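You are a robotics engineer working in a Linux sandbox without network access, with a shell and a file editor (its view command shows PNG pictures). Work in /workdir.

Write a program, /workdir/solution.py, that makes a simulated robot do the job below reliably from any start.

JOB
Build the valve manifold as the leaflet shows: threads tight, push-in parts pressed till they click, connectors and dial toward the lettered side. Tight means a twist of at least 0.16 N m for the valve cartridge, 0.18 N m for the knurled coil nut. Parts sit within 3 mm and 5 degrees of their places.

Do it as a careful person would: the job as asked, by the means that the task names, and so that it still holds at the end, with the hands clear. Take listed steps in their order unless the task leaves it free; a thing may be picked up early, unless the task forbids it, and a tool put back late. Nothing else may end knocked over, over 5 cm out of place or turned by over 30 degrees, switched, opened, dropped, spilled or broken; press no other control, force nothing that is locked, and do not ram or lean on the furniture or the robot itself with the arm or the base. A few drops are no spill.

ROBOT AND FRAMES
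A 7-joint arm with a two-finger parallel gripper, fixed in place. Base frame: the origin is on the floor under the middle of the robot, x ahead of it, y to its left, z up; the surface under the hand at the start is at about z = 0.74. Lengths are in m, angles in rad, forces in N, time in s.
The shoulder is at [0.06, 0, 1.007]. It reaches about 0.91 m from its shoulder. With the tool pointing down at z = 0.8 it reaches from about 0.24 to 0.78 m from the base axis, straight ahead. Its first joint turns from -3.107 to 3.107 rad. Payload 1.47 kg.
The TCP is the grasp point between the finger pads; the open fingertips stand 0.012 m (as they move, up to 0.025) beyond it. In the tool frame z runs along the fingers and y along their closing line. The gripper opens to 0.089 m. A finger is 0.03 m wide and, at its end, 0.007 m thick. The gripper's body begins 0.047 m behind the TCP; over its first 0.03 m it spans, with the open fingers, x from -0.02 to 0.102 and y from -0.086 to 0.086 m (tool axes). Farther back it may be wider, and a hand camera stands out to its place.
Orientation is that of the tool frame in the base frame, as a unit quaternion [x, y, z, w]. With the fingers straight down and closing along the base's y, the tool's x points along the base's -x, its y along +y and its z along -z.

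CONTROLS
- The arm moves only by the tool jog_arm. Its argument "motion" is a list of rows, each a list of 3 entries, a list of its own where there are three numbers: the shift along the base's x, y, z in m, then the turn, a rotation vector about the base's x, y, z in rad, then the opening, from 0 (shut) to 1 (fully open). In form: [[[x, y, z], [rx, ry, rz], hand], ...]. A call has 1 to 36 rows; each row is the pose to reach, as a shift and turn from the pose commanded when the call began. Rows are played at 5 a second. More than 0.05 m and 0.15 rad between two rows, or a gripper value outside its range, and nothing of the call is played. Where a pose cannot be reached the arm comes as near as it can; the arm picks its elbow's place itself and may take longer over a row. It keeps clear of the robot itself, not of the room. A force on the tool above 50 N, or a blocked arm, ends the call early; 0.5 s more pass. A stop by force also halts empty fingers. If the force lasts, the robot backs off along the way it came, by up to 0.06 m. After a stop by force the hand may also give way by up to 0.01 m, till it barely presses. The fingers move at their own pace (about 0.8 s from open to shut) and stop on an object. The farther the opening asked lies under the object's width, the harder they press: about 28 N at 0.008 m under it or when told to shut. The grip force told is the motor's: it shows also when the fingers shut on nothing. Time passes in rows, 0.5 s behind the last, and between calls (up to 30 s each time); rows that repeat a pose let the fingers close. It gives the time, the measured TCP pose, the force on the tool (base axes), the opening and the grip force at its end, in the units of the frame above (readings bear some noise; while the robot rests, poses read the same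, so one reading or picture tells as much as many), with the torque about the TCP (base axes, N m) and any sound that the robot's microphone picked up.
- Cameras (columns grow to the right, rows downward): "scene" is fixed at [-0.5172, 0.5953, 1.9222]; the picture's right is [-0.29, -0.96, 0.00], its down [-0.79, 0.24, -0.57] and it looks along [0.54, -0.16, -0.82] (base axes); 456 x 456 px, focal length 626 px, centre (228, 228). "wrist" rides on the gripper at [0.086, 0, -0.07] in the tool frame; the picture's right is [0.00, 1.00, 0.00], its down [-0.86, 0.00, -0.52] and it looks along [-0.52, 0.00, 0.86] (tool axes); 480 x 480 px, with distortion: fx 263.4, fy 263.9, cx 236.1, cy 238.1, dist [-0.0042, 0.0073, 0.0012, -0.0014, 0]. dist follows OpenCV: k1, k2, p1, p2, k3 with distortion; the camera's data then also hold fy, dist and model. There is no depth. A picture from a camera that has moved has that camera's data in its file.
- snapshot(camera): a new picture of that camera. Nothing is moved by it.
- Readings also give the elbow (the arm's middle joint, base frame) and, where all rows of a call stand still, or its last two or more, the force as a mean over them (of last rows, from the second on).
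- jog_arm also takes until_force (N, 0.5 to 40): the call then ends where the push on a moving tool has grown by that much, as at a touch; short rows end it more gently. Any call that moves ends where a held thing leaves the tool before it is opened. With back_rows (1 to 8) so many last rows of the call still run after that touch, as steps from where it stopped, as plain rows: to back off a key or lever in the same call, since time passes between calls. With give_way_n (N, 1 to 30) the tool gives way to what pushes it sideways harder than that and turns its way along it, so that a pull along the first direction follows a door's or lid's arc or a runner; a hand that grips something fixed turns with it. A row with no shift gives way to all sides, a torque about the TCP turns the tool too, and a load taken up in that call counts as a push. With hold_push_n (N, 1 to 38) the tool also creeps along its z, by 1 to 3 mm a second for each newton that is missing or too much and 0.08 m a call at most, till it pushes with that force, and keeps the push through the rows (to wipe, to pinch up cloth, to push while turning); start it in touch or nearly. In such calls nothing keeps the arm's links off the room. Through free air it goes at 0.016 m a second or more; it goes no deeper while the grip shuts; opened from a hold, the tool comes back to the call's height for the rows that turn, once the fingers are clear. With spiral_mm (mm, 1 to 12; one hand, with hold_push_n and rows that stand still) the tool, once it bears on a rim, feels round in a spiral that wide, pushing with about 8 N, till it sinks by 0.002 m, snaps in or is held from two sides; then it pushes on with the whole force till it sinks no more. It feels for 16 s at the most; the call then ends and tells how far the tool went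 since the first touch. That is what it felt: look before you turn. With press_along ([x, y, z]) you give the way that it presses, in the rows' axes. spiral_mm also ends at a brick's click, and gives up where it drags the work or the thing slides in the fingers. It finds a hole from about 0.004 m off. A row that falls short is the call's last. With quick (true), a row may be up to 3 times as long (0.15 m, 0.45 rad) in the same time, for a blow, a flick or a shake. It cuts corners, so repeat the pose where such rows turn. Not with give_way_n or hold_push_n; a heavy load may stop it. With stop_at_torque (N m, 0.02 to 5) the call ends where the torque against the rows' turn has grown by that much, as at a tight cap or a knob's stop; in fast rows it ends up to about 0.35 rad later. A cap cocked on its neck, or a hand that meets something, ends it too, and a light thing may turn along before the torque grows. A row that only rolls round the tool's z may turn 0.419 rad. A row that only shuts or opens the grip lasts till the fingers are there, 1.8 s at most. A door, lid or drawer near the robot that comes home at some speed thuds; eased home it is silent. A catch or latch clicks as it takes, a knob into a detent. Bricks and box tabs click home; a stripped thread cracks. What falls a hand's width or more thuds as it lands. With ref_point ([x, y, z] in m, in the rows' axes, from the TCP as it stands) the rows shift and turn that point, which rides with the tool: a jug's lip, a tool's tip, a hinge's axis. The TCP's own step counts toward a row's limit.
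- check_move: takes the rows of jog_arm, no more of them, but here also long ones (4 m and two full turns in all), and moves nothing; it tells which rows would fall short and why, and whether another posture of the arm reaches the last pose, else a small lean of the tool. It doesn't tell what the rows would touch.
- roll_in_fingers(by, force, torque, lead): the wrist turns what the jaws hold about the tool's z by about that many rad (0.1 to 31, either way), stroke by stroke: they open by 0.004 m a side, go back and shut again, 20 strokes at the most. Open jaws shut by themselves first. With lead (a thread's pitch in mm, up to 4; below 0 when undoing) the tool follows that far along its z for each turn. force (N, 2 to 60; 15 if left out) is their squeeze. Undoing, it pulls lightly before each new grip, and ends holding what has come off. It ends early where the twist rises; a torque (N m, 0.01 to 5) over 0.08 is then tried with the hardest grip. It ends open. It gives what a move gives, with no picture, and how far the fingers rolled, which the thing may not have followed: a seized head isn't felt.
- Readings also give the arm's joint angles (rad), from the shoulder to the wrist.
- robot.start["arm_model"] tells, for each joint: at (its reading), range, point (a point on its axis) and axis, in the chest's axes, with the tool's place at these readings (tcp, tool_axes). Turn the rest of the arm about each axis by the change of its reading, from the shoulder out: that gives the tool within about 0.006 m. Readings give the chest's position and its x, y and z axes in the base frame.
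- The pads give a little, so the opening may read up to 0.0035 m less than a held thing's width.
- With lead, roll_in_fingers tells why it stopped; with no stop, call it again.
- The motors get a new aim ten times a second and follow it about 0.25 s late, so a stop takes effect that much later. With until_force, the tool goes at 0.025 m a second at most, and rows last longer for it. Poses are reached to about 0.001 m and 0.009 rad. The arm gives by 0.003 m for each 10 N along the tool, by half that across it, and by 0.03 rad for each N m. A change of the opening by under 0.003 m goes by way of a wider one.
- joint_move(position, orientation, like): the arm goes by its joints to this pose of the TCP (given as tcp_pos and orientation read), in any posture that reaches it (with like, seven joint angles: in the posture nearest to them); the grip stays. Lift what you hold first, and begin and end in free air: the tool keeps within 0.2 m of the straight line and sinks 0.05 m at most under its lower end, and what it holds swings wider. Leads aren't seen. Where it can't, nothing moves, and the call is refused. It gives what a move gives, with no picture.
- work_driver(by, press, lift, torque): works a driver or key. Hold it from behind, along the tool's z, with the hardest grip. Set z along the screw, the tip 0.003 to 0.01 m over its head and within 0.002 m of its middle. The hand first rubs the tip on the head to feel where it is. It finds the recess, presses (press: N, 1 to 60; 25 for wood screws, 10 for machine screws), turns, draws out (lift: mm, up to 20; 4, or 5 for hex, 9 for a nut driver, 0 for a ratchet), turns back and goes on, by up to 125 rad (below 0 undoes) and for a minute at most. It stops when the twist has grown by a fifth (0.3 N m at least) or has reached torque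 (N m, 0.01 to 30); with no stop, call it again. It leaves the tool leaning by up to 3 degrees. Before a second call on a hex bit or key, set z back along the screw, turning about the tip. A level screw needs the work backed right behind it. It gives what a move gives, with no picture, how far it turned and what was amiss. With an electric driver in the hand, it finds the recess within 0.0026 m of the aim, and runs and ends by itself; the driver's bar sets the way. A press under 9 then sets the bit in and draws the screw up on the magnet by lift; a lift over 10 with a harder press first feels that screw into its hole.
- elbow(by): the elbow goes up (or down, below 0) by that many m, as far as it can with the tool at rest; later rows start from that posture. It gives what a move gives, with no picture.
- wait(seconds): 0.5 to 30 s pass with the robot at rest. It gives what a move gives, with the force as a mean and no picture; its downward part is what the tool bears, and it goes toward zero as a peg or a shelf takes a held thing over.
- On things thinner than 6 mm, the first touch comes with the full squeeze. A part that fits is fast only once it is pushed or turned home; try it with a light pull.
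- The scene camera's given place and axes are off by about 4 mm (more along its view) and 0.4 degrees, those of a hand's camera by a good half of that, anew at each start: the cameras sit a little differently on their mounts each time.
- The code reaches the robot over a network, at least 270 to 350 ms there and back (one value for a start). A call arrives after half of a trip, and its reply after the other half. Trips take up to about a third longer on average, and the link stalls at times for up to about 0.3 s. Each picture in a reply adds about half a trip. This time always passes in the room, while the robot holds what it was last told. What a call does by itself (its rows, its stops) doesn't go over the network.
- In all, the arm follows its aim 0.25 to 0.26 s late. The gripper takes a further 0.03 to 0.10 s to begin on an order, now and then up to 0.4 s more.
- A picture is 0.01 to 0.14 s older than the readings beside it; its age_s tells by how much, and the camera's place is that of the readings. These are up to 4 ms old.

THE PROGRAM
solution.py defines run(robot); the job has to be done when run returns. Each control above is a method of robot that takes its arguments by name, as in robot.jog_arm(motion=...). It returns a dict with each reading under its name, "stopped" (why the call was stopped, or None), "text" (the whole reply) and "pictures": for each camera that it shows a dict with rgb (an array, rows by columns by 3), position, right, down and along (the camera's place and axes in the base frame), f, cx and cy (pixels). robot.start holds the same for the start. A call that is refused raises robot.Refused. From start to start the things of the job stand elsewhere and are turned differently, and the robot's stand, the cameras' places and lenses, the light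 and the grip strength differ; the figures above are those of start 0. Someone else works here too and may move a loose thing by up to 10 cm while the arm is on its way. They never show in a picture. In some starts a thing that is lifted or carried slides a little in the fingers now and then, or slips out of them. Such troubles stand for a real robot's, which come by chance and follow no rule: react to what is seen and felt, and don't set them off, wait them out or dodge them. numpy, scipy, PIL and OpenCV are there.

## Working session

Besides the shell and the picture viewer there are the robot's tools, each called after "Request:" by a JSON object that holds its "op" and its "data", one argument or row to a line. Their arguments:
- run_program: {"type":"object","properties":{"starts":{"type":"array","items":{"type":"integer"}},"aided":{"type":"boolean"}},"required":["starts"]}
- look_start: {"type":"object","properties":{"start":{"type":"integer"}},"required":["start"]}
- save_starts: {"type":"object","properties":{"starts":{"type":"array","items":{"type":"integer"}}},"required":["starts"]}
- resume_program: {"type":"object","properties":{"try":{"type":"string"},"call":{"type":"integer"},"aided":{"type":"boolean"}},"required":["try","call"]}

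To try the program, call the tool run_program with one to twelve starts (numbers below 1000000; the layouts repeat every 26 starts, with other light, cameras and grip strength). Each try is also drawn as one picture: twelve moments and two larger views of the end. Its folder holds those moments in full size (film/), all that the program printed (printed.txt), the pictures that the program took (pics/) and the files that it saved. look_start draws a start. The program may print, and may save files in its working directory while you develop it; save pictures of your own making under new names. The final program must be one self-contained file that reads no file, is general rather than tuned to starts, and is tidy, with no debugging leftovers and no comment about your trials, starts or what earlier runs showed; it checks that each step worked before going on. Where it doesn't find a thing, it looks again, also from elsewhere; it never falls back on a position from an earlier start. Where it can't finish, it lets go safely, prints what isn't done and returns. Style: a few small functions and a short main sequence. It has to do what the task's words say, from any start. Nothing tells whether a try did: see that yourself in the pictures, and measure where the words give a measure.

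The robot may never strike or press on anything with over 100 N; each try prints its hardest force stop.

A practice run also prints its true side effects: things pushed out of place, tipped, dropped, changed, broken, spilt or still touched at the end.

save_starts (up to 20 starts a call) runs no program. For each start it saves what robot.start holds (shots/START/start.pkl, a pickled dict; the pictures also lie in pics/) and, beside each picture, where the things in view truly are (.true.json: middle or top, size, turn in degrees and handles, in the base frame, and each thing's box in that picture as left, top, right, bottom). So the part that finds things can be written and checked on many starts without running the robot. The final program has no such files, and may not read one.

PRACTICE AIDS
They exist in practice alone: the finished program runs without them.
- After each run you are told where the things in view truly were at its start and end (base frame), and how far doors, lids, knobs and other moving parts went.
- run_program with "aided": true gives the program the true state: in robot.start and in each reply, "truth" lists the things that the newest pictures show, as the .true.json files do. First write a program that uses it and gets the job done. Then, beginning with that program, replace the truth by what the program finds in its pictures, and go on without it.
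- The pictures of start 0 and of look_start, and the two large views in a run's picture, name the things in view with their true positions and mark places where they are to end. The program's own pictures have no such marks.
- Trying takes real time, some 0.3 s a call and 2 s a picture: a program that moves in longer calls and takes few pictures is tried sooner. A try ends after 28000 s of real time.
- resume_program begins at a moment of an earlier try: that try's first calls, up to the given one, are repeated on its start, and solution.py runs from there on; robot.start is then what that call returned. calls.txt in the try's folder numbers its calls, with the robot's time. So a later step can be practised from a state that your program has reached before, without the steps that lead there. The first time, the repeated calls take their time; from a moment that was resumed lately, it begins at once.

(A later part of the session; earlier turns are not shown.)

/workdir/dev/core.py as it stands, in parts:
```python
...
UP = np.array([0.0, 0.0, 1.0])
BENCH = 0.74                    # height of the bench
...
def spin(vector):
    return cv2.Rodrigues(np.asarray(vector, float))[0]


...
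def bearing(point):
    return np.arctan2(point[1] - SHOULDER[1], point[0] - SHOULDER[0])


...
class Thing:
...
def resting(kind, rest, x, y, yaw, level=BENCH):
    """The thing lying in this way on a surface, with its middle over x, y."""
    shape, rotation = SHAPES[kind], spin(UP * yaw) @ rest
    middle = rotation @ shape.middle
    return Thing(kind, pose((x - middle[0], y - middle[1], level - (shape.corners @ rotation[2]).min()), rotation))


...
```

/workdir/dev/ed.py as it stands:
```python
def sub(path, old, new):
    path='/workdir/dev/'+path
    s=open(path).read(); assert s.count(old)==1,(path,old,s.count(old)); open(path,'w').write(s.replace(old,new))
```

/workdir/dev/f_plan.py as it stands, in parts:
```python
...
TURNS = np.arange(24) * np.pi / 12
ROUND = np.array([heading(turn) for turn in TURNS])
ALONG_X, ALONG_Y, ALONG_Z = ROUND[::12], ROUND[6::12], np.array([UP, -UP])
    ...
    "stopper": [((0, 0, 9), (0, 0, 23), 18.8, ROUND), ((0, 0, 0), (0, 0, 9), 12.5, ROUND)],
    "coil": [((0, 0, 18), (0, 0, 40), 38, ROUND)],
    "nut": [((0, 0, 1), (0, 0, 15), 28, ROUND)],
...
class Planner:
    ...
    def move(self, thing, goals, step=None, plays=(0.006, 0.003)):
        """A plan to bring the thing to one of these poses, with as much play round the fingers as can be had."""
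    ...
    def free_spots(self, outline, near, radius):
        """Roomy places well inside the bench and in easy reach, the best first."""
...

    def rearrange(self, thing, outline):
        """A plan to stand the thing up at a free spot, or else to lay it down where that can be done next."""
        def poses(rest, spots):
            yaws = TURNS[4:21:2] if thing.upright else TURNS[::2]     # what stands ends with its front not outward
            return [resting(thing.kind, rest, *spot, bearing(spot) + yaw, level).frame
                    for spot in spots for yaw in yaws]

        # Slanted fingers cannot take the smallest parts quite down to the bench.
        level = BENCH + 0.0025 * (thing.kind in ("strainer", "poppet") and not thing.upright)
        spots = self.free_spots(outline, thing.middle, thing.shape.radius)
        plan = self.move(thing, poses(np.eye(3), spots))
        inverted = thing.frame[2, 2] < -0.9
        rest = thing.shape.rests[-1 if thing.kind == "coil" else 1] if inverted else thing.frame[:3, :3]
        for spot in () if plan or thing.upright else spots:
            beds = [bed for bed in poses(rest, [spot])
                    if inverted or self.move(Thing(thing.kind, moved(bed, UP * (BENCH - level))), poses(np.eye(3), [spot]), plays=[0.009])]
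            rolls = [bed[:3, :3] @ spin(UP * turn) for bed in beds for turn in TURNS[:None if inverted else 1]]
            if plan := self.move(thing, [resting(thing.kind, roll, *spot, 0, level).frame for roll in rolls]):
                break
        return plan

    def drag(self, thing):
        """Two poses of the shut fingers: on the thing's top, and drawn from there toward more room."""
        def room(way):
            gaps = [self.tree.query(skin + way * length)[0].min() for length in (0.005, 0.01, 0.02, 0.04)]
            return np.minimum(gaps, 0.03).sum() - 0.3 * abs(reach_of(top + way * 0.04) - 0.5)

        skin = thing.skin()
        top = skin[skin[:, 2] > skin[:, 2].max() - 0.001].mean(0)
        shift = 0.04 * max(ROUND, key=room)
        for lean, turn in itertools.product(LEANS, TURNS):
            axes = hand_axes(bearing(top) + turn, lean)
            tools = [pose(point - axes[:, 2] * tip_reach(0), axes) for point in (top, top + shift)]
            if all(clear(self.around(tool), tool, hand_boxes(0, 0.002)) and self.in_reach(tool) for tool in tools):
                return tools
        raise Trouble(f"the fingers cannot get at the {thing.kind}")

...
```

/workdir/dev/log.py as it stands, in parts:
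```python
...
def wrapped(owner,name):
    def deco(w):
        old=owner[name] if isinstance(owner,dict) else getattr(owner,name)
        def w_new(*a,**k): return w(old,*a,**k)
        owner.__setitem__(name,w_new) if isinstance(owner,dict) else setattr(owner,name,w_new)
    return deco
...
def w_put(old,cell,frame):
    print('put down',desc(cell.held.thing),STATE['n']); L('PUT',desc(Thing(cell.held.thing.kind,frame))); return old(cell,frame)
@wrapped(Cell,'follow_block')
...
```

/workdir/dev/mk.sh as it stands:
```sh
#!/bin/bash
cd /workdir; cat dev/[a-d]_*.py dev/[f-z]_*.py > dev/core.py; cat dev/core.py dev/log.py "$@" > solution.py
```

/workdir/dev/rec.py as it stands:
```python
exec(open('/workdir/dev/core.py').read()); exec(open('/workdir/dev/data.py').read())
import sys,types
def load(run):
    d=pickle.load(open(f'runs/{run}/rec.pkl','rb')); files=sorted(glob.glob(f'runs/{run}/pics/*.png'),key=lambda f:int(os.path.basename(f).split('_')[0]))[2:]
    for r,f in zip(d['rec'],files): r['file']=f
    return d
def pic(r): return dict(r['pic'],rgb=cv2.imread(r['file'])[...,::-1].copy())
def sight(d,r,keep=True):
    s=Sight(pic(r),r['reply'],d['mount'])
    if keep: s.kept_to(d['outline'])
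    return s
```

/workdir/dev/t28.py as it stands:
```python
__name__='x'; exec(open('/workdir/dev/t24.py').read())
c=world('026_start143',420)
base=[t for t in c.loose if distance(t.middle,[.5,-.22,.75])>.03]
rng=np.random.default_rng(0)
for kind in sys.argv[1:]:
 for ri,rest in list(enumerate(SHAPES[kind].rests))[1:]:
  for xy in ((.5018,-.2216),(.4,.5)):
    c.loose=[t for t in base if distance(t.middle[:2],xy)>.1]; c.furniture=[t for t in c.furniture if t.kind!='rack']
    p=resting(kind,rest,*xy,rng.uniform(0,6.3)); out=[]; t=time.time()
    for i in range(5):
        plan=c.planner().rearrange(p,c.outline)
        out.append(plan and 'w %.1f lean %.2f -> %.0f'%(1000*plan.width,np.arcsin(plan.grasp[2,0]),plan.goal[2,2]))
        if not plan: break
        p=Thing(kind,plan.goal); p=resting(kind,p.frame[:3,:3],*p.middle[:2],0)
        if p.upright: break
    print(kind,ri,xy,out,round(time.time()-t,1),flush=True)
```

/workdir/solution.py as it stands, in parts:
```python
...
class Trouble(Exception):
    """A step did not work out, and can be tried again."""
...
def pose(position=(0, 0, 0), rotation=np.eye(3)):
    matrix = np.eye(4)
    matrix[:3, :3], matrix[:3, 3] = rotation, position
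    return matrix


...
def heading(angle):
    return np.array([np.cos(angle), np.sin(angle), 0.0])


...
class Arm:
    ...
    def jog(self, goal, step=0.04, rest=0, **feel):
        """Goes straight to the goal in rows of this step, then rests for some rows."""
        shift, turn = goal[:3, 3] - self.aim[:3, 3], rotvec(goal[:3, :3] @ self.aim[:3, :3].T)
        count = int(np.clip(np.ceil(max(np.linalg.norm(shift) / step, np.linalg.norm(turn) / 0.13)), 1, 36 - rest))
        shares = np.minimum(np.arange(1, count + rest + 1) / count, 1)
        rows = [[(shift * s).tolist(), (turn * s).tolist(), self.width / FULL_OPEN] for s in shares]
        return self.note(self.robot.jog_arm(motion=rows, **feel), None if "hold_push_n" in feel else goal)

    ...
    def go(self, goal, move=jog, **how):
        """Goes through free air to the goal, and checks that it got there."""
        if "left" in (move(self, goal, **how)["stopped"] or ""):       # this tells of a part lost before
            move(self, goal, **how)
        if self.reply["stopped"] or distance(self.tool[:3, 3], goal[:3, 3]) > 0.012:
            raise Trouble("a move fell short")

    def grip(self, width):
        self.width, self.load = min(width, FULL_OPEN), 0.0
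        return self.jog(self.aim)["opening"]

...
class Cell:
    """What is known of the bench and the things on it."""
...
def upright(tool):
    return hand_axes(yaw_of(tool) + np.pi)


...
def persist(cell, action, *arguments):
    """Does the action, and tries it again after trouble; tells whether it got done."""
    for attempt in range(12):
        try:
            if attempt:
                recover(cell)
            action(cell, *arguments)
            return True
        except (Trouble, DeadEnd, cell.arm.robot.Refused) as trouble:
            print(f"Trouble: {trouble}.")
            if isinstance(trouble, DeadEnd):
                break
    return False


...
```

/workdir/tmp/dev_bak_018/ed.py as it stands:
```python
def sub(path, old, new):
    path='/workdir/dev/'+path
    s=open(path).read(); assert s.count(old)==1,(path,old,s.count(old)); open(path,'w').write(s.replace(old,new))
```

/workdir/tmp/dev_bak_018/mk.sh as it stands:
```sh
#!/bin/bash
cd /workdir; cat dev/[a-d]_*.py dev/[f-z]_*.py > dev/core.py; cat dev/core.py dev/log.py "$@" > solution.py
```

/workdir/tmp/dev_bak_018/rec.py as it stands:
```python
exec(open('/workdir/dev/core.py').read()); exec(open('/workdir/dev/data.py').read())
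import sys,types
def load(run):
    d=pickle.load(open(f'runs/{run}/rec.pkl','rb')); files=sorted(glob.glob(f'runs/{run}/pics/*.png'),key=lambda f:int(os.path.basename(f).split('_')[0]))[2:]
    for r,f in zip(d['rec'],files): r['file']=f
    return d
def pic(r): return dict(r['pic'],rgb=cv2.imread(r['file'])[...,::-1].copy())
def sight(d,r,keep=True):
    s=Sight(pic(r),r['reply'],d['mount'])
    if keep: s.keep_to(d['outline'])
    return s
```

```bash
cd /workdir; python - <<'E'
exec(open('/workdir/dev/ed.py').read())
sub('f_plan.py','''    "coil": [((0, 0, 18), (0, 0, 40), 38, ROUND)],''','''    "coil": [((0, 0, 18), (0, 0, 40), 38, ROUND), ((0, -10, 0), (0, 10, 40), 40, ALONG_Z)],''')
s=open('dev/f_plan.py').read()
a=s.index('    def rearrange('); b=s.index('    def drag(')
s=s[:a]+'''    def rearrange(self, thing, outline):
        """A plan to stand the thing up at a free spot, or else to lay it down where that can be done next."""
        def poses(rest, spots, level=BENCH):
            yaws = TURNS[4:21:2] if thing.upright else TURNS[::2]     # what stands ends with its front not outward
            return [resting(kind, rest, *spot, bearing(spot) + yaw, level).frame for spot in spots for yaw in yaws]

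        def stand_up(part, spots, **how):
            return self.move(part, poses(np.eye(3), spots, low), **how)

        kind, spots = thing.kind, self.free_spots(outline, thing.middle, thing.shape.radius)
        # Slanted fingers cannot take the smallest parts quite down to the bench.
        low = BENCH + 0.0025 * (kind in ("strainer", "poppet") and not thing.upright)
        plan = stand_up(thing, spots)
        for spot in () if plan or thing.upright else spots:
            if thing.frame[2, 2] < -0.9:        # what stands on its head is laid on its side first
                beds = [bed for turn in TURNS[6:19]
                        for bed in poses(spin([0, np.pi / 2, 0]) @ spin(UP * turn), [spot], low)]
            else:
                beds = [bed for bed in poses(thing.frame[:3, :3], [spot])
                        if stand_up(Thing(kind, bed), [spot], plays=[0.009])]
            if plan := self.move(thing, beds):
                break
        return plan

'''+s[b:]
open('dev/f_plan.py','w').write(s)
E
dev/mk.sh; sed -i 's/for xy in ((.5018,-.2216),(.4,.5)):/for xy in ((.5018,-.2216),(.4,.5))*(3 if kind=="coil" else 1):/' dev/t28.py
(python dev/t28.py strainer poppet nut stopper bung > tmp/o1 &  python dev/t28.py coil cartridge gauge connector > tmp/o2; wait); cat tmp/o1; echo; cat tmp/o2
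```

```text
strainer 1 (0.5018, -0.2216) ['w 16.4 lean 1.05 -> 1'] 0.2
strainer 1 (0.4, 0.5) ['w 16.4 lean 0.00 -> 0', 'w 16.4 lean 1.05 -> 1'] 2.2
strainer 2 (0.5018, -0.2216) ['w 16.4 lean -0.44 -> 0', 'w 16.4 lean 0.00 -> 0', 'w 16.4 lean 1.05 -> 1'] 3.3
strainer 2 (0.4, 0.5) ['w 16.4 lean -0.44 -> 0', 'w 16.4 lean 0.00 -> 0', 'w 16.4 lean 1.05 -> 1'] 2.7
poppet 1 (0.5018, -0.2216) ['w 13.6 lean 0.00 -> 0', 'w 13.6 lean 0.97 -> 1'] 1.6
poppet 1 (0.4, 0.5) ['w 13.6 lean 0.97 -> 1'] 0.2
poppet 2 (0.5018, -0.2216) ['w 13.6 lean -0.44 -> 0', 'w 13.6 lean 0.00 -> 0', 'w 13.6 lean 0.97 -> 1'] 2.7
poppet 2 (0.4, 0.5) ['w 13.6 lean -0.44 -> 0', 'w 13.6 lean 0.00 -> 0', 'w 13.6 lean 0.97 -> 1'] 2.6
nut 1 (0.5018, -0.2216) ['w 28.0 lean -0.44 -> 1'] 0.1
nut 1 (0.4, 0.5) ['w 28.0 lean -0.44 -> 1'] 0.1
stopper 1 (0.5018, -0.2216) ['w 18.8 lean -0.44 -> 1'] 0.1
stopper 1 (0.4, 0.5) ['w 18.8 lean 0.00 -> 0', 'w 18.8 lean -0.44 -> 1'] 1.2
stopper 2 (0.5018, -0.2216) ['w 12.5 lean -0.44 -> 0', 'w 18.8 lean -0.44 -> 1'] 1.7
stopper 2 (0.4, 0.5) ['w 12.5 lean -0.44 -> 0', 'w 18.8 lean 0.00 -> 0', 'w 18.8 lean -0.44 -> 1'] 2.6
bung 1 (0.5018, -0.2216) ['w 20.8 lean -0.44 -> 1'] 0.1
bung 1 (0.4, 0.5) ['w 20.8 lean 0.00 -> 0', 'w 20.8 lean -0.44 -> 1'] 1.1
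bung 2 (0.5018, -0.2216) ['w 15.5 lean -0.44 -> 0', 'w 20.8 lean -0.44 -> 1'] 1.5
bung 2 (0.4, 0.5) ['w 15.5 lean -0.44 -> 0', 'w 20.8 lean 0.00 -> 0', 'w 20.8 lean -0.44 -> 1'] 2.0

coil 1 (0.5018, -0.2216) ['w 38.0 lean 0.97 -> 0', 'w 38.0 lean 0.00 -> 0', 'w 38.0 lean -0.44 -> 1'] 2.6
coil 1 (0.4, 0.5) ['w 38.0 lean -0.44 -> 0', 'w 38.0 lean 0.00 -> 0', 'w 38.0 lean -0.44 -> 1'] 1.8
coil 1 (0.5018, -0.2216) ['w 38.0 lean -0.44 -> 0', 'w 38.0 lean -0.44 -> 1'] 0.8
coil 1 (0.4, 0.5) ['w 38.0 lean -0.44 -> 0', 'w 38.0 lean 0.00 -> 0', 'w 38.0 lean -0.44 -> 1'] 1.9
coil 1 (0.5018, -0.2216) ['w 38.0 lean -0.44 -> 0', 'w 38.0 lean -0.44 -> 1'] 0.9
coil 1 (0.4, 0.5) ['w 38.0 lean -0.44 -> 0', 'w 38.0 lean 0.00 -> 0', 'w 38.0 lean -0.44 -> 1'] 2.5
coil 2 (0.5018, -0.2216) ['w 38.0 lean 0.80 -> 1'] 0.2
coil 2 (0.4, 0.5) ['w 38.0 lean 0.97 -> 1'] 0.2
coil 2 (0.5018, -0.2216) ['w 38.0 lean 0.97 -> 1'] 0.2
coil 2 (0.4, 0.5) ['w 38.0 lean -0.60 -> 1'] 0.3
coil 2 (0.5018, -0.2216) ['w 38.0 lean 0.80 -> 1'] 0.1
coil 2 (0.4, 0.5) ['w 40.0 lean 0.00 -> 0', 'w 38.0 lean 0.80 -> 1'] 1.5
coil 3 (0.5018, -0.2216) ['w 38.0 lean -0.60 -> 1'] 0.3
coil 3 (0.4, 0.5) ['w 40.0 lean 0.00 -> 0', 'w 38.0 lean -0.60 -> 1'] 1.5
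coil 3 (0.5018, -0.2216) ['w 38.0 lean 0.80 -> 1'] 0.1
coil 3 (0.4, 0.5) ['w 40.0 lean 0.00 -> 0', 'w 38.0 lean 0.80 -> 1'] 1.5
coil 3 (0.5018, -0.2216) ['w 38.0 lean -0.60 -> 1'] 0.3
coil 3 (0.4, 0.5) ['w 38.0 lean 0.80 -> 1'] 0.1
cartridge 1 (0.5018, -0.2216) ['w 30.0 lean 1.05 -> 1'] 0.2
cartridge 1 (0.4, 0.5) ['w 30.0 lean -0.60 -> 1'] 0.1
gauge 1 (0.5018, -0.2216) ['w 42.0 lean -0.44 -> 1'] 0.1
gauge 1 (0.4, 0.5) ['w 42.0 lean 0.00 -> 0', 'w 42.0 lean -0.44 -> 1'] 1.3
gauge 2 (0.5018, -0.2216) ['w 42.0 lean -0.44 -> 1'] 0.1
gauge 2 (0.4, 0.5) ['w 42.0 lean 0.97 -> 1'] 0.1
gauge 3 (0.5018, -0.2216) ['w 21.0 lean 0.20 -> 1'] 0.2
gauge 3 (0.4, 0.5) ['w 21.0 lean -0.20 -> 1'] 0.1
gauge 4 (0.5018, -0.2216) ['w 21.0 lean -0.20 -> 1'] 0.1
gauge 4 (0.4, 0.5) ['w 21.0 lean -0.20 -> 1'] 0.1
connector 1 (0.5018, -0.2216) ['w 26.0 lean -0.44 -> 1'] 0.2
connector 1 (0.4, 0.5) ['w 26.0 lean 1.05 -> 1'] 0.1
connector 2 (0.5018, -0.2216) ['w 26.0 lean -0.44 -> 1'] 0.1
connector 2 (0.4, 0.5) ['w 26.0 lean -0.44 -> 1'] 0.1
connector 3 (0.5018, -0.2216) ['w 26.0 lean -0.44 -> 0', 'w 26.0 lean -0.44 -> 1'] 0.8
connector 3 (0.4, 0.5) ['w 26.0 lean -0.44 -> 0', 'w 26.0 lean 0.00 -> 0', 'w 26.0 lean -0.44 -> 1'] 2.3
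```

```bash
cd /workdir; cat > dev/e12.py <<'E'
RNG=np.random.default_rng(int(time.time())); DROPPED=set()
@wrapped(G,'fetch')
def w_fetch(old,cell,step,seats):
    old(cell,step,seats); key=STATE['step']; arm=cell.arm
    if key not in DROPPED and key[0] in DROP_KINDS:
        DROPPED.add(key); p=arm.aim[:3,3].copy()
        arm.go(pose([*p[:2],0.88],arm.aim[:3,:3]))
        axis=heading(bearing(p)+np.pi/2+RNG.uniform(-.5,.5))
        arm.jog(pose([*p[:2],0.88],spin(-axis*RNG.uniform(.3,.8))@arm.aim[:3,:3]),rest=1)
        arm.grip(0.06); arm.robot.wait(seconds=2); STATE['n']+=1
        arm.jog(pose([*p[:2],0.93],upright(arm.aim)))
        raise Trouble('TEST DROP')
DROP_KINDS=('strainer','poppet','bung','stopper','coil','nut','connector','gauge','cartridge')
@wrapped(G,'persist')
def w_persist(old,cell,action,*a):
    r=old(cell,action,*a)
    if not r: print('GAVE UP',a and (a[0].kind,a[1]))
    return r or action is not Cell.survey
@wrapped(G,'put_down')
def w_put2(old,cell,frame):
    return old(cell,frame)
E
sed -i "s/print('put down',desc(cell.held.thing),STATE\['n'\]);/print('put',cell.held.thing.kind,'%.0f>%.0f'%(cell.held.thing.frame[2,2],frame[2,2]),STATE['n'],end='; ');/" dev/log.py
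dev/mk.sh dev/e12.py; sed -i 's/for attempt in range(12):/for attempt in range(6):/' solution.py
```

```text
(no output)
```

Request:
{"op": "run_program", "data": {
  "starts": [147,148,149,150],
  "aided": true
}}

```text
start 147: the program ran to its end; ended at 5143 s after 2157 calls; force stops 0; side effects: strainer1 on the floor; stopper0 on the floor; picture: runs/027_start147/film.png
truly, at the start (base frame, m): gauze strainer middle [0.618, 0.255, 0.749], turned -144.0 degrees; solenoid coil middle [0.696, 0.169, 0.76], turned 114.0 degrees; gauze strainer middle [0.327, 0.353, 0.749], turned -98.0 degrees; solenoid coil middle [0.367, 0.255, 0.76], turned -160.0 degrees; steel poppet middle [0.239, 0.74, 0.751], turned 121.0 degrees; steel poppet middle [0.574, 0.474, 0.751], turned 72.0 degrees; valve cartridge middle [0.115, 0.538, 0.778], turned -40.0 degrees; knurled coil nut middle [0.405, 0.149, 0.747], turned -48.0 degrees; coil connector middle [0.604, 0.04, 0.757], turned -159.0 degrees; valve cartridge middle [0.052, 0.779, 0.778], turned -122.0 degrees; knurled coil nut middle [0.519, 0.163, 0.747], turned -20.0 degrees; coil connector middle [0.459, 0.19, 0.757], turned 104.0 degrees; brass bung middle [0.166, 0.455, 0.75], turned -51.0 degrees; brass bung middle [0.404, 0.554, 0.752], turned 176.0 degrees; red dust stopper middle [0.019, 0.592, 0.751], turned -13.0 degrees; red dust stopper middle [0.178, 0.42, 0.751], turned 107.0 degrees
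truly, at the end (base frame, m): solenoid coil middle [0.436, 0.41, 0.814], turned -45.0 degrees; solenoid coil middle [0.382, 0.464, 0.814], turned -45.0 degrees; valve cartridge middle [0.446, 0.421, 0.804], turned 3.0 degrees; knurled coil nut middle [0.446, 0.421, 0.842], turned -156.0 degrees; coil connector middle [0.368, 0.45, 0.832], turned -45.0 degrees; valve cartridge middle [0.392, 0.474, 0.804], turned -119.0 degrees; knurled coil nut middle [0.392, 0.474, 0.842], turned -37.0 degrees; coil connector middle [0.422, 0.396, 0.832], turned -45.0 degrees; brass bung middle [0.436, 0.343, 0.784], turned 36.0 degrees; brass bung middle [0.469, 0.31, 0.784], turned 18.0 degrees; red dust stopper middle [0.339, 0.44, 0.785], turned -160.0 degrees; small pressure gauge middle [0.503, 0.364, 0.803], turned -45.0 degrees; machined manifold block middle [0.428, 0.399, 0.761], turned -45.0 degrees; leaflet middle [0.682, 0.578, 0.873], turned -41.0 degrees; valve parts rack middle [0.215, 0.599, 0.752], turned -50.0 degrees
strainer 5 # 43 Trouble: TEST DROP.
strainer 6 # 155 Trouble: no strainer is found.
GAVE UP ('strainer', 6)
cartridge 5 # 175 Trouble: TEST DROP.
put cartridge 1>1 210; cartridge 6 # 318 Trouble: a place is out of reach.
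put cartridge -0>-0 398; put cartridge -0>1 425; cartridge 6 # 455 Trouble: TEST DROP.
poppet 3 # 528 Trouble: TEST DROP.
put poppet 1>1 562; put poppet 0>1 618; poppet 4 # 648 Trouble: TEST DROP.
put poppet 0>0 678; put poppet 0>1 702; bung 3 # 764 Trouble: TEST DROP.
put bung 0>0 801; put bung -1>0 836; put bung 0>0 863; put bung 0>1 885; put bung 0>1 954; bung 4 # 986 Trouble: TEST DROP.
put bung 0>1 1017; stopper 0 # 1082 Trouble: TEST DROP.
stopper 1 # 1149 Trouble: TEST DROP.
stopper 1 # 1227 Trouble: no stopper is found.
GAVE UP ('stopper', 1)
stopper 2 # 1292 Trouble: no stopper is found.
GAVE UP ('stopper', 2)
coil 5 # 1312 Trouble: TEST DROP.
put coil 0>1 1343; coil 6 # 1407 Trouble: TEST DROP.
put coil 0>0 1443; put coil 0>1 1467; coil 6 # 1469 Trouble: the part slipped in the fingers.
nut 5 # 1538 Trouble: TEST DROP.
put nut 1>1 1622; nut 6 # 1649 Trouble: TEST DROP.
put nut 0>0 1688; put nut 0>1 1710; connector 5 # 1787 Trouble: TEST DROP.
put connector 0>1 1865; connector 6 # 1895 Trouble: TEST DROP.
put connector 0>1 1942; gauge 7 # 2002 Trouble: TEST DROP.
put gauge 0>1 2055; gauge 7 # 2085 Trouble: the part is no longer where it was.
put gauge 0>1 2116; The manifold is built.
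clock 5143.1 calls 2156 MB 262 cpu 1776

start 148: the program ran to its end; ended at 5941 s after 2505 calls; force stops 0; side effects: none; picture: runs/027_start148/film.png
truly, at the start (base frame, m): gauze strainer middle [0.436, -0.075, 0.749], turned 154.0 degrees; solenoid coil middle [0.639, -0.086, 0.76], turned 113.0 degrees; gauze strainer middle [0.346, 0.087, 0.749], turned 21.0 degrees; solenoid coil middle [0.459, -0.192, 0.76], turned -10.0 degrees; steel poppet middle [0.34, -0.006, 0.751], turned 158.0 degrees; steel poppet middle [0.367, 0.209, 0.751], turned -35.0 degrees; valve cartridge middle [0.345, 0.248, 0.751], turned 80.0 degrees; knurled coil nut middle [0.311, -0.224, 0.747], turned -110.0 degrees; coil connector middle [0.499, -0.096, 0.757], turned 23.0 degrees; valve cartridge middle [0.391, 0.572, 0.778], turned 150.0 degrees; knurled coil nut middle [0.355, -0.073, 0.747], turned 68.0 degrees; coil connector middle [0.573, -0.313, 0.757], turned 129.0 degrees; brass bung middle [0.372, 0.172, 0.752], turned -101.0 degrees; brass bung middle [0.614, 0.167, 0.752], turned 124.0 degrees; red dust stopper middle [0.298, 0.271, 0.751], turned 94.0 degrees; red dust stopper middle [0.584, 0.484, 0.751], turned -42.0 degrees
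truly, at the end (base frame, m): solenoid coil middle [0.498, 0.078, 0.814], turned 105.0 degrees; gauze strainer middle [0.316, 0.034, 0.748], turned 47.0 degrees; solenoid coil middle [0.498, 0.158, 0.814], turned -90.0 degrees; steel poppet middle [0.451, -0.013, 0.759], turned 65.0 degrees; valve cartridge middle [0.512, 0.158, 0.804], turned 165.0 degrees; knurled coil nut middle [0.513, 0.082, 0.842], turned 8.0 degrees; coil connector middle [0.62, -0.179, 0.757], turned -109.0 degrees; valve cartridge middle [0.512, 0.082, 0.804], turned -134.0 degrees; knurled coil nut middle [0.512, 0.158, 0.842], turned 16.0 degrees; coil connector middle [0.478, 0.158, 0.832], turned 90.0 degrees; brass bung middle [0.529, -0.338, 0.751], turned -39.0 degrees; brass bung middle [0.451, 0.034, 0.784], turned 114.0 degrees; red dust stopper middle [0.45, 0.126, 0.785], turned -63.0 degrees; red dust stopper middle [0.45, 0.08, 0.785], turned 162.0 degrees; red dust stopper middle [0.45, 0.172, 0.785], turned 61.0 degrees; small pressure gauge middle [0.513, 0.002, 0.803], turned -92.0 degrees
# 44 Trouble: TEST DROP.
strainer 6 # 159 Trouble: no strainer is found.
GAVE UP ('strainer', 6)
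cartridge 5 # 184 Trouble: TEST DROP.
put cartridge -0>-0 223; put cartridge -0>1 248; put cartridge -0>1 314; cartridge 6 # 345 Trouble: TEST DROP.
put cartridge -0>-0 375; put cartridge -0>1 399; put poppet 1>1 458; poppet 3 # 485 Trouble: TEST DROP.
put poppet 0>1 548; poppet 4 # 578 Trouble: TEST DROP.
put poppet 0>0 608; put poppet 0>0 630; put poppet 0>1 654; bung 3 # 711 Trouble: TEST DROP.
put bung 0>0 775; put bung 0>1 797; bung 4 # 828 Trouble: TEST DROP.
bung 4 # 855 Trouble: the part is no longer where it was.
bung 4 # 882 Trouble: the part is no longer where it was.
bung 4 # 909 Trouble: the part is no longer where it was.
bung 4 # 937 Trouble: the part is no longer where it was.
bung 4 # 965 Trouble: the part is no longer where it was.
GAVE UP ('bung', 4)
stopper 0 # 986 Trouble: TEST DROP.
put stopper 1>1 1050; stopper 1 # 1078 Trouble: TEST DROP.
put stopper 0>0 1108; put stopper 0>1 1130; put stopper 0>1 1184; stopper 2 # 1216 Trouble: TEST DROP.
put stopper -1>0 1246; put stopper 0>0 1270; put stopper 0>1 1292; coil 5 # 1347 Trouble: TEST DROP.
coil 5 # 1393 Trouble: the coil does not go in.
put coil 1>1 1393; put coil -1>0 1461; put coil 0>0 1496; put coil 0>1 1519; coil 6 # 1521 Trouble: the part slipped in the fingers.
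coil 6 # 1557 Trouble: TEST DROP.
drag coil(0.5137 -0.2961 0.760 yaw -19 tilt 180) 1580
drag coil(0.5072 -0.2616 0.760 yaw -21 tilt 180) 1603
coil 6 # 1646 Trouble: the coil does not go in.
put coil 1>1 1646; nut 5 # 1735 Trouble: TEST DROP.
nut 6 # 1824 Trouble: TEST DROP.
nut 6 # 1872 Trouble: the nut does not meet its thread.
put nut 1>1 1872; nut 6 # 1927 Trouble: the nut does not meet its thread.
put nut 1>1 1927; nut 6 # 2001 Trouble: the nut does not get tight.
GAVE UP ('nut', 6)
connector 5 # 2031 Trouble: TEST DROP.
put connector 0>0 2108; put connector 0>1 2132; connector 6 # 2163 Trouble: TEST DROP.
put connector 0>1 2208; connector 6 # 2247 Trouble: the connector does not go in.
put connector 1>1 2247; connector 6 # 2307 Trouble: the connector does not go in.
put connector 1>1 2307; connector 6 # 2337 Trouble: the coil does not sit square.
connector 6 # 2360 Trouble: the coil does not sit square.
connector 6 # 2383 Trouble: the coil does not sit square.
GAVE UP ('connector', 6)
put gauge 1>1 2404; gauge 7 # 2433 Trouble: TEST DROP.
put gauge 0>1 2463; The manifold is built.
clock 5940.7 calls 2504 MB 255 cpu 1112

start 149: the program ran to its end; ended at 4190 s after 1943 calls; force stops 0; side effects: coil nut0 on the floor; manifold gauge on the floor; picture: runs/027_start149/film.png
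truly, at the start (base frame, m): gauze strainer middle [0.58, -0.015, 0.749], turned -149.0 degrees; solenoid coil middle [0.466, -0.171, 0.76], turned 100.0 degrees; gauze strainer middle [0.673, 0.142, 0.749], turned 133.0 degrees; solenoid coil middle [0.396, -0.06, 0.76], turned -95.0 degrees; steel poppet middle [0.39, 0.263, 0.751], turned -95.0 degrees; steel poppet middle [0.617, 0.045, 0.751], turned -107.0 degrees; valve cartridge middle [0.385, 0.361, 0.778], turned 124.0 degrees; knurled coil nut middle [0.467, -0.111, 0.747], turned 163.0 degrees; coil connector middle [0.463, -0.232, 0.757], turned 95.0 degrees; valve cartridge middle [0.673, 0.255, 0.751], turned 102.0 degrees; knurled coil nut middle [0.633, -0.179, 0.747], turned 88.0 degrees; coil connector middle [0.531, -0.114, 0.757], turned 12.0 degrees; brass bung middle [0.434, 0.109, 0.752], turned 10.0 degrees; brass bung middle [0.353, 0.153, 0.752], turned 10.0 degrees; red dust stopper middle [0.364, 0.304, 0.751], turned 95.0 degrees; red dust stopper middle [0.454, 0.624, 0.751], turned -92.0 degrees
truly, at the end (base frame, m): solenoid coil middle [0.548, 0.208, 0.814], turned -90.0 degrees; solenoid coil middle [0.548, 0.132, 0.814], turned -90.0 degrees; coil connector middle [0.528, 0.208, 0.832], turned 90.0 degrees; valve cartridge middle [0.563, 0.132, 0.804], turned 104.0 degrees; knurled coil nut middle [0.563, 0.208, 0.842], turned 54.0 degrees; coil connector middle [0.528, 0.132, 0.832], turned 90.0 degrees; brass bung middle [0.501, 0.038, 0.784], turned -56.0 degrees; brass bung middle [0.501, 0.084, 0.784], turned -8.0 degrees; red dust stopper middle [0.501, 0.176, 0.785], turned -86.0 degrees; red dust stopper middle [0.501, 0.13, 0.785], turned 94.0 degrees; red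 dust stopper middle [0.501, 0.222, 0.785], turned 21.0 degrees; small pressure gauge middle [-0.157, 1.015, 0.011], turned 165.0 degrees; valve parts rack middle [0.544, 0.426, 0.752], turned -97.0 degrees; machined manifold block middle [0.535, 0.13, 0.761], turned -90.0 degrees
strainer 5 # 48 Trouble: TEST DROP.
strainer 6 # 115 Trouble: TEST DROP.
cartridge 5 # 182 Trouble: TEST DROP.
put cartridge -0>-0 217; put cartridge -0>-0 242; put cartridge -0>1 264; put cartridge -0>1 325; cartridge 6 # 357 Trouble: TEST DROP.
put cartridge -0>1 387; poppet 3 # 452 Trouble: TEST DROP.
put poppet 0>0 510; put poppet 0>1 533; poppet 4 # 562 Trouble: TEST DROP.
put poppet 0>0 592; put poppet 0>1 615; bung 3 # 670 Trouble: TEST DROP.
put bung -1>0 734; put bung 0>1 758; bung 4 # 786 Trouble: the part slipped in the fingers.
stopper 0 # 859 Trouble: TEST DROP.
put stopper 1>1 892; put stopper 1>1 946; stopper 1 # 975 Trouble: TEST DROP.
put stopper 0>0 1006; put stopper 0>1 1028; put stopper 0>1 1083; put stopper 0>1 1117; stopper 2 # 1149 Trouble: TEST DROP.
put stopper 0>1 1179; stopper 2 # 1209 Trouble: the part slipped in the fingers.
put stopper -1>0 1241; put stopper 0>1 1265; coil 5 # 1324 Trouble: TEST DROP.
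coil 6 # 1384 Trouble: TEST DROP.
put coil 0>1 1415; coil 6 # 1417 Trouble: the part slipped in the fingers.
nut 5 # 1489 Trouble: TEST DROP.
nut 6 # 1623 Trouble: no nut is found.
GAVE UP ('nut', 6)
connector 5 # 1652 Trouble: TEST DROP.
put connector 0>1 1727; connector 6 # 1758 Trouble: TEST DROP.
put connector 0>1 1799; gauge 7 # 1863 Trouble: TEST DROP.
gauge 7 # 1942 Trouble: no gauge is found.
GAVE UP ('gauge', 7)
The manifold is built.
clock 4189.7 calls 1943 MB 255 cpu 676

start 150: the program ran to its end; ended at 5521 s after 2160 calls; force stops 0; side effects: stopper1 on the floor; picture: runs/027_start150/film.png
truly, at the start (base frame, m): gauze strainer middle [0.482, -0.144, 0.749], turned 57.0 degrees; solenoid coil middle [0.583, -0.105, 0.76], turned -64.0 degrees; gauze strainer middle [0.445, -0.182, 0.749], turned -165.0 degrees; solenoid coil middle [0.573, -0.214, 0.76], turned -46.0 degrees; steel poppet middle [0.745, 0.061, 0.751], turned -142.0 degrees; steel poppet middle [0.443, 0.121, 0.751], turned -7.0 degrees; valve cartridge middle [0.427, 0.31, 0.778], turned 69.0 degrees; knurled coil nut middle [0.673, -0.246, 0.747], turned -79.0 degrees; coil connector middle [0.525, -0.312, 0.757], turned -7.0 degrees; valve cartridge middle [0.708, 0.178, 0.778], turned -15.0 degrees; knurled coil nut middle [0.413, -0.312, 0.747], turned 117.0 degrees; coil connector middle [0.403, -0.028, 0.757], turned 82.0 degrees; brass bung middle [0.498, 0.568, 0.752], turned 164.0 degrees; brass bung middle [0.445, 0.518, 0.752], turned 104.0 degrees; red dust stopper middle [0.674, 0.492, 0.751], turned 145.0 degrees; red dust stopper middle [0.492, 0.351, 0.751], turned -81.0 degrees
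truly, at the end (base frame, m): gauze strainer middle [0.47, -0.142, 0.748], turned 101.0 degrees; solenoid coil middle [0.598, 0.083, 0.814], turned -91.0 degrees; solenoid coil middle [0.598, 0.158, 0.814], turned -90.0 degrees; coil connector middle [0.578, 0.158, 0.832], turned 90.0 degrees; coil connector middle [0.578, 0.083, 0.832], turned -90.0 degrees; red dust stopper middle [0.551, 0.172, 0.785], turned 160.0 degrees; red dust stopper middle [0.551, 0.126, 0.785], turned 172.0 degrees; small pressure gauge middle [0.563, 0.293, 0.775], turned -61.0 degrees; valve parts rack middle [0.563, 0.371, 0.752], turned -87.0 degrees; machined manifold block middle [0.585, 0.08, 0.761], turned -90.0 degrees
strainer 5 # 45 Trouble: TEST DROP.
strainer 6 # 154 Trouble: no strainer is found.
GAVE UP ('strainer', 6)
cartridge 5 # 179 Trouble: TEST DROP.
put cartridge -0>-0 248; put cartridge -0>1 333; cartridge 6 # 362 Trouble: TEST DROP.
put cartridge -0>-0 392; put cartridge -0>1 478; poppet 3 # 540 Trouble: TEST DROP.
put poppet 0>1 603; poppet 4 # 631 Trouble: TEST DROP.
put poppet 0>1 714; bung 3 # 774 Trouble: TEST DROP.
put bung 1>1 850; bung 4 # 879 Trouble: TEST DROP.
put connector 1>1 909; put bung -1>0 931; put bung 0>0 966; put bung 0>1 988; stopper 0 # 1053 Trouble: TEST DROP.
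put stopper 1>1 1088; put stopper 1>1 1118; stopper 1 # 1174 Trouble: TEST DROP.
put stopper 0>0 1204; put stopper 0>1 1228; stopper 2 # 1330 Trouble: no stopper is found.
GAVE UP ('stopper', 2)
coil 5 # 1350 Trouble: TEST DROP.
put coil 0>1 1410; coil 6 # 1440 Trouble: TEST DROP.
put coil 0>0 1470; put coil 0>1 1492; nut 5 # 1565 Trouble: TEST DROP.
put nut 1>1 1608; nut 5 # 1639 Trouble: the nut does not meet its thread.
put nut 1>1 1639; nut 5 # 1712 Trouble: the nut does not get tight.
GAVE UP ('nut', 5)
nut 6 # 1743 Trouble: TEST DROP.
nut 6 # 1809 Trouble: the nut does not get tight.
GAVE UP ('nut', 6)
connector 5 # 1839 Trouble: TEST DROP.
put connector 0>1 1916; connector 6 # 1948 Trouble: TEST DROP.
put connector 0>0 1992; put connector 0>1 2015; gauge 7 # 2080 Trouble: TEST DROP.
gauge 7 # 2159 Trouble: no gauge is found.
GAVE UP ('gauge', 7)
The manifold is built.
clock 5521.0 calls 2160 MB 255 cpu 1633
```

```bash
cd /workdir; grep -h "SEARCH\|INSPECT\|PICK\|TROUBLE\|^FIT" runs/027_start148/log.txt | head -22 | sed 's/ yaw [-0-9]* / /g' | cut -c1-700; python - <<'E'
exec(open('/workdir/dev/rec.py').read())
for run in ('027_start148','027_start150'):
    d=load(run)
    for r in d['rec']:
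        if r['n']<160 and 'search' in r['who']:
            print(run,r['n'],[(u['centre'],u['tilt'],u.get('box')) for u in r['truth'] if 'strainer' in u['name']])
E
```

```text
FIT strainer 5
INSPECT strainer(0.3468 0.0875 0.749 tilt 0) 2 -> strainer(0.3468 0.0872 0.749 tilt 0) true [0.346, 0.087, 0.749] yaw 21.0 tilt 0 err 0.8 0.2
PICK strainer(0.3468 0.0872 0.749 tilt 0) width 0.016399999999999998 play 0.006 lean 0.00 to strainer(0.5132 0.1585 0.784 tilt 0)
TROUBLE TEST DROP
SEARCH coil(0.6416 -0.0851 0.760 tilt 0) cartridge(0.3466 0.2481 0.751 tilt 99) coil(0.4590 -0.1923 0.760 tilt 0) gauge(0.5502 0.5322 0.773 tilt 0) cartridge(0.3914 0.5723 0.778 tilt 0) nut(0.3110 -0.2240 0.747 tilt 0) connector(0.4997 -0.0953 0.757 tilt 0) nut(0.3553 -0.0726 0.747 tilt 0) connector(0.5729 -0.3124 0.757 tilt 0) stopper(0.2978 0.2716 0.751 tilt 0) bung(0.6147 0.1673 0.752 tilt 0) bung(0.3724 0.1719 0.752 tilt 0) bung(0.3164 0.0345 0.752 tilt 180) stopper(0.5840 0.4848 0.751 tilt 0) stopper(0.3628 0.4614 0.751 tilt 0) strainer(0.4363 -0.0743 0.749 tilt 0) poppet(0.3668 0.2092 0.751 tilt 0) poppet(0.3397 -0.0062 0.751 tilt 0)
FIT strainer 5
INSPECT strainer(0.4363 -0.0743 0.749 tilt 0) 2 -> strainer(0.4366 -0.0748 0.749 tilt 0) true [0.436, -0.075, 0.749] yaw 154.0 tilt 0 err 0.6 0.2
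PICK strainer(0.4366 -0.0748 0.749 tilt 0) width 0.016399999999999998 play 0.006 lean 0.00 to strainer(0.5132 0.1585 0.784 tilt 0)
FIT strainer 6
SEARCH coil(0.4587 -0.1912 0.760 tilt 0) coil(0.6399 -0.0842 0.760 tilt 0) connector(0.4994 -0.0951 0.757 tilt 0) cartridge(0.3456 0.2486 0.751 tilt 99) nut(0.3107 -0.2228 0.747 tilt 0) bung(0.3719 0.1727 0.752 tilt 0) connector(0.5729 -0.3120 0.757 tilt 0) gauge(0.5495 0.5322 0.773 tilt 0) bung(0.6138 0.1676 0.752 tilt 0) nut(0.3544 -0.0716 0.747 tilt 0) stopper(0.5840 0.4848 0.751 tilt 0) cartridge(0.3908 0.5736 0.778 tilt 0) stopper(0.2965 0.2727 0.751 tilt 0) bung(0.3136 0.0366 0.750 tilt 90) stopper(0.3612 0.4629 0.751 tilt 0) poppet(0.3662 0.2104 0.751 tilt 0) poppet(0.3377 -0.0014 0.751 tilt 0)
SEARCH coil(0.6400 -0.0853 0.760 tilt 0) coil(0.4594 -0.1913 0.760 tilt 0) cartridge(0.3460 0.2490 0.751 tilt 99) connector(0.4994 -0.0953 0.757 tilt 0) connector(0.5723 -0.3122 0.757 tilt 0) bung(0.6139 0.1679 0.752 tilt 0) nut(0.3550 -0.0722 0.747 tilt 0) nut(0.3108 -0.2232 0.747 tilt 0) cartridge(0.3915 0.5748 0.778 tilt 0) gauge(0.5511 0.5358 0.773 tilt 0) bung(0.3718 0.1732 0.752 tilt 0) bung(0.3162 0.0347 0.752 tilt 180) coil(0.4857 0.2002 0.760 tilt 0) stopper(0.2973 0.2730 0.751 tilt 0) stopper(0.5844 0.4855 0.751 tilt 0) stopper(0.3630 0.4634 0.751 tilt 0) poppet(0.3665 0.2102 0.751 tilt 0) poppet(0.3394 -0.0048 0.751 tilt 0)
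SEARCH coil(0.6414 -0.0854 0.760 tilt 0) cartridge(0.3465 0.2479 0.751 tilt 99) coil(0.4590 -0.1919 0.760 tilt 0) gauge(0.5500 0.5319 0.773 tilt 0) cartridge(0.3915 0.5724 0.778 tilt 0) connector(0.4998 -0.0959 0.757 tilt 0) nut(0.3112 -0.2238 0.747 tilt 0) nut(0.3553 -0.0725 0.747 tilt 0) connector(0.5734 -0.3123 0.757 tilt 0) stopper(0.2981 0.2716 0.751 tilt 0) bung(0.6137 0.1671 0.752 tilt 0) strainer(0.3178 0.0340 0.749 tilt 0) bung(0.3718 0.1725 0.752 tilt 0) stopper(0.5842 0.4846 0.751 tilt 0) stopper(0.3631 0.4617 0.751 tilt 0) poppet(0.3667 0.2093 0.751 tilt 0) poppet(0.3389 -0.0059 0.751 tilt 0)
INSPECT strainer(0.3178 0.0340 0.749 tilt 0) 2 -> bung(0.3164 0.0341 0.752 tilt 180) true [0.372, 0.172, 0.752] yaw -101.0 tilt 0 err -55.6 -137.9
SEARCH coil(0.4590 -0.1912 0.760 tilt 0) coil(0.6406 -0.0848 0.760 tilt 0) cartridge(0.3457 0.2483 0.751 tilt 99) connector(0.4996 -0.0953 0.757 tilt 0) bung(0.3688 0.1753 0.750 tilt 90) gauge(0.5493 0.5335 0.773 tilt 0) nut(0.3546 -0.0722 0.747 tilt 0) connector(0.5728 -0.3119 0.757 tilt 0) nut(0.3107 -0.2232 0.747 tilt 0) bung(0.6142 0.1679 0.752 tilt 0) cartridge(0.3907 0.5736 0.778 tilt 0) stopper(0.5845 0.4854 0.751 tilt 0) bung(0.3141 0.0362 0.750 tilt 90) stopper(0.2965 0.2726 0.751 tilt 0) stopper(0.3624 0.4629 0.751 tilt 0) poppet(0.3660 0.2093 0.751 tilt 0) poppet(0.3391 -0.0047 0.751 tilt 0)
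TROUBLE no strainer is found
FIT cartridge 5
INSPECT cartridge(0.3907 0.5736 0.778 tilt 0) 2 -> cartridge(0.3912 0.5720 0.778 tilt 0) true [0.391, 0.572, 0.778] yaw 150.0 tilt 0 err 0.2 -0.0
PICK cartridge(0.3912 0.5720 0.778 tilt 0) width 0.014 play 0.006 lean 0.00 to cartridge(0.5134 0.1581 0.804 tilt 0)
TROUBLE TEST DROP
SEARCH coil(0.6410 -0.0854 0.760 tilt 0) cartridge(0.3537 0.5367 0.751 tilt 99) cartridge(0.3464 0.2478 0.751 tilt 99) coil(0.4589 -0.1931 0.760 tilt 0) gauge(0.5505 0.5322 0.773 tilt 0) connector(0.4996 -0.0955 0.757 tilt 0) nut(0.3553 -0.0723 0.747 tilt 0) nut(0.3110 -0.2239 0.747 tilt 0) connector(0.5732 -0.3120 0.757 tilt 0) stopper(0.2981 0.2715 0.751 tilt 0) cartridge(0.3693 0.1873 0.751 tilt 99) bung(0.6145 0.1669 0.752 tilt 0) bung(0.3160 0.0339 0.752 tilt 180) stopper(0.5841 0.4848 0.751 tilt 0) stopper(0.3631 0.4619 0.751 tilt 0) coil(0.4856 0.2252 0.760 tilt 0) poppet(0.3395 -0.0063 0.751 tilt 0)
FIT cartridge 5
INSPECT cartridge(0.3693 0.1873 0.751 tilt 99) 2 -> bung(0.3721 0.1721 0.752 tilt 0) true [0.372, 0.172, 0.752] yaw -101.0 tilt 0 err 0.1 0.1 poppet(0.3673 0.2098 0.751 tilt 0) true [0.367, 0.209, 0.751] yaw -35.0 tilt 0 err 0.3 0.8
027_start148 46 [([0.436, -0.075, 0.749], 0, None), ([0.316, 0.034, 0.748], 90, None)]
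027_start148 48 [([0.436, -0.075, 0.749], 0, None), ([0.316, 0.034, 0.748], 90, None)]
027_start148 50 [([0.436, -0.075, 0.749], 0, None), ([0.316, 0.034, 0.748], 90, None)]
027_start148 52 [([0.436, -0.075, 0.749], 0, None), ([0.316, 0.034, 0.748], 90, None)]
027_start148 54 [([0.436, -0.075, 0.749], 0, None), ([0.316, 0.034, 0.748], 90, None)]
027_start148 56 [([0.436, -0.075, 0.749], 0, None), ([0.316, 0.034, 0.748], 90, None)]
027_start148 58 [([0.436, -0.075, 0.749], 0, None), ([0.316, 0.034, 0.748], 90, None)]
027_start148 88 [([0.512, 0.158, 0.755], 0, None), ([0.316, 0.034, 0.748], 90, None)]
027_start148 90 [([0.512, 0.158, 0.755], 0, None), ([0.316, 0.034, 0.748], 90, None)]
027_start148 92 [([0.512, 0.158, 0.755], 0, None), ([0.316, 0.034, 0.748], 90, None)]
027_start148 94 [([0.512, 0.158, 0.755], 0, None), ([0.316, 0.034, 0.748], 90, None)]
027_start148 96 [([0.512, 0.158, 0.755], 0, None), ([0.316, 0.034, 0.748], 90, None)]
027_start148 98 [([0.512, 0.158, 0.755], 0, None), ([0.316, 0.034, 0.748], 90, None)]
027_start148 100 [([0.512, 0.158, 0.755], 0, None), ([0.316, 0.034, 0.748], 90, None)]
027_start148 102 [([0.512, 0.158, 0.755], 0, None), ([0.316, 0.034, 0.748], 90, None)]
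027_start148 105 [([0.512, 0.158, 0.755], 0, None), ([0.316, 0.034, 0.748], 90, None)]
027_start148 107 [([0.512, 0.158, 0.755], 0, None), ([0.316, 0.034, 0.748], 90, None)]
027_start148 109 [([0.512, 0.158, 0.755], 0, None), ([0.316, 0.034, 0.748], 90, None)]
027_start148 111 [([0.512, 0.158, 0.755], 0, None), ([0.316, 0.034, 0.748], 90, None)]
027_start148 113 [([0.512, 0.158, 0.755], 0, None), ([0.316, 0.034, 0.748], 90, None)]
027_start148 115 [([0.512, 0.158, 0.755], 0, None), ([0.316, 0.034, 0.748], 90, None)]
027_start148 117 [([0.512, 0.158, 0.755], 0, None), ([0.316, 0.034, 0.748], 90, None)]
027_start148 119 [([0.512, 0.158, 0.755], 0, None), ([0.316, 0.034, 0.748], 90, None)]
027_start148 122 [([0.512, 0.158, 0.755], 0, None), ([0.316, 0.034, 0.748], 90, None)]
027_start148 124 [([0.512, 0.158, 0.755], 0, None), ([0.316, 0.034, 0.748], 90, None)]
027_start148 126 [([0.512, 0.158, 0.755], 0, None), ([0.316, 0.034, 0.748], 90, None)]
027_start148 128 [([0.512, 0.158, 0.755], 0, None), ([0.316, 0.034, 0.748], 90, None)]
027_start148 130 [([0.512, 0.158, 0.755], 0, None), ([0.316, 0.034, 0.748], 90, None)]
027_start148 132 [([0.512, 0.158, 0.755], 0, None), ([0.316, 0.034, 0.748], 90, None)]
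027_start148 134 [([0.512, 0.158, 0.755], 0, None), ([0.316, 0.034, 0.748], 90, None)]
027_start148 145 [([0.512, 0.158, 0.755], 0, None), ([0.316, 0.034, 0.748], 90, None)]
027_start148 147 [([0.512, 0.158, 0.755], 0, None), ([0.316, 0.034, 0.748], 90, None)]
027_start148 149 [([0.512, 0.158, 0.755], 0, None), ([0.316, 0.034, 0.748], 90, None)]
027_start148 151 [([0.512, 0.158, 0.755], 0, None), ([0.316, 0.034, 0.748], 90, None)]
027_start148 153 [([0.512, 0.158, 0.755], 0, None), ([0.316, 0.034, 0.748], 90, None)]
027_start148 155 [([0.512, 0.158, 0.755], 0, None), ([0.316, 0.034, 0.748], 90, None)]
027_start148 157 [([0.512, 0.158, 0.755], 0, None), ([0.316, 0.034, 0.748], 90, None)]
027_start148 159 [([0.512, 0.158, 0.755], 0, None), ([0.316, 0.034, 0.748], 90, None)]
027_start150 48 [([0.47, -0.142, 0.748], 90, None), ([0.445, -0.182, 0.749], 0, None)]
027_start150 50 [([0.47, -0.142, 0.748], 90, None), ([0.445, -0.182, 0.749], 0, None)]
027_start150 52 [([0.47, -0.142, 0.748], 90, None), ([0.445, -0.182, 0.749], 0, None)]
027_start150 54 [([0.47, -0.142, 0.748], 90, None), ([0.445, -0.182, 0.749], 0, None)]
027_start150 56 [([0.47, -0.142, 0.748], 90, None), ([0.445, -0.182, 0.749], 0, None)]
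027_start150 58 [([0.47, -0.142, 0.748], 90, None), ([0.445, -0.182, 0.749], 0, None)]
027_start150 60 [([0.47, -0.142, 0.748], 90, None), ([0.445, -0.182, 0.749], 0, None)]
027_start150 92 [([0.47, -0.142, 0.748], 90, None), ([0.613, 0.159, 0.755], 0, None)]
027_start150 94 [([0.47, -0.142, 0.748], 90, None), ([0.613, 0.159, 0.755], 0, None)]
027_start150 96 [([0.47, -0.142, 0.748], 90, None), ([0.613, 0.159, 0.755], 0, None)]
027_start150 98 [([0.47, -0.142, 0.748], 90, None), ([0.613, 0.159, 0.755], 0, None)]
027_start150 100 [([0.47, -0.142, 0.748], 90, None), ([0.613, 0.159, 0.755], 0, None)]
027_start150 102 [([0.47, -0.142, 0.748], 90, None), ([0.613, 0.159, 0.755], 0, None)]
027_start150 104 [([0.47, -0.142, 0.748], 90, None), ([0.613, 0.159, 0.755], 0, None)]
027_start150 106 [([0.47, -0.142, 0.748], 90, None), ([0.613, 0.159, 0.755], 0, None)]
027_start150 109 [([0.47, -0.142, 0.748], 90, None), ([0.613, 0.159, 0.755], 0, None)]
027_start150 111 [([0.47, -0.142, 0.748], 90, None), ([0.613, 0.159, 0.755], 0, None)]
027_start150 113 [([0.47, -0.142, 0.748], 90, None), ([0.613, 0.159, 0.755], 0, None)]
027_start150 115 [([0.47, -0.142, 0.748], 90, None), ([0.613, 0.159, 0.755], 0, None)]
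027_start150 117 [([0.47, -0.142, 0.748], 90, None), ([0.613, 0.159, 0.755], 0, None)]
027_start150 119 [([0.47, -0.142, 0.748], 90, None), ([0.613, 0.159, 0.755], 0, None)]
027_start150 121 [([0.47, -0.142, 0.748], 90, None), ([0.613, 0.159, 0.755], 0, None)]
027_start150 123 [([0.47, -0.142, 0.748], 90, None), ([0.613, 0.159, 0.755], 0, None)]
027_start150 126 [([0.47, -0.142, 0.748], 90, None), ([0.613, 0.159, 0.755], 0, None)]
027_start150 128 [([0.47, -0.142, 0.748], 90, None), ([0.613, 0.159, 0.755], 0, None)]
027_start150 130 [([0.47, -0.142, 0.748], 90, None), ([0.613, 0.159, 0.755], 0, None)]
027_start150 132 [([0.47, -0.142, 0.748], 90, None), ([0.613, 0.159, 0.755], 0, None)]
027_start150 134 [([0.47, -0.142, 0.748], 90, None), ([0.613, 0.159, 0.755], 0, None)]
027_start150 136 [([0.47, -0.142, 0.748], 90, None), ([0.613, 0.159, 0.755], 0, None)]
027_start150 138 [([0.47, -0.142, 0.748], 90, None), ([0.613, 0.159, 0.755], 0, None)]
027_start150 140 [([0.47, -0.142, 0.748], 90, None), ([0.613, 0.159, 0.755], 0, None)]
027_start150 142 [([0.47, -0.142, 0.748], 90, None), ([0.613, 0.159, 0.755], 0, None)]
027_start150 144 [([0.47, -0.142, 0.748], 90, None), ([0.613, 0.159, 0.755], 0, None)]
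027_start150 146 [([0.47, -0.142, 0.748], 90, None), ([0.613, 0.159, 0.755], 0, None)]
027_start150 148 [([0.47, -0.142, 0.748], 90, None), ([0.613, 0.159, 0.755], 0, None)]
027_start150 150 [([0.47, -0.142, 0.748], 90, None), ([0.613, 0.159, 0.755], 0, None)]
027_start150 152 [([0.47, -0.142, 0.748], 90, None), ([0.613, 0.159, 0.755], 0, None)]
027_start150 154 [([0.47, -0.142, 0.748], 90, None), ([0.613, 0.159, 0.755], 0, None)]
```

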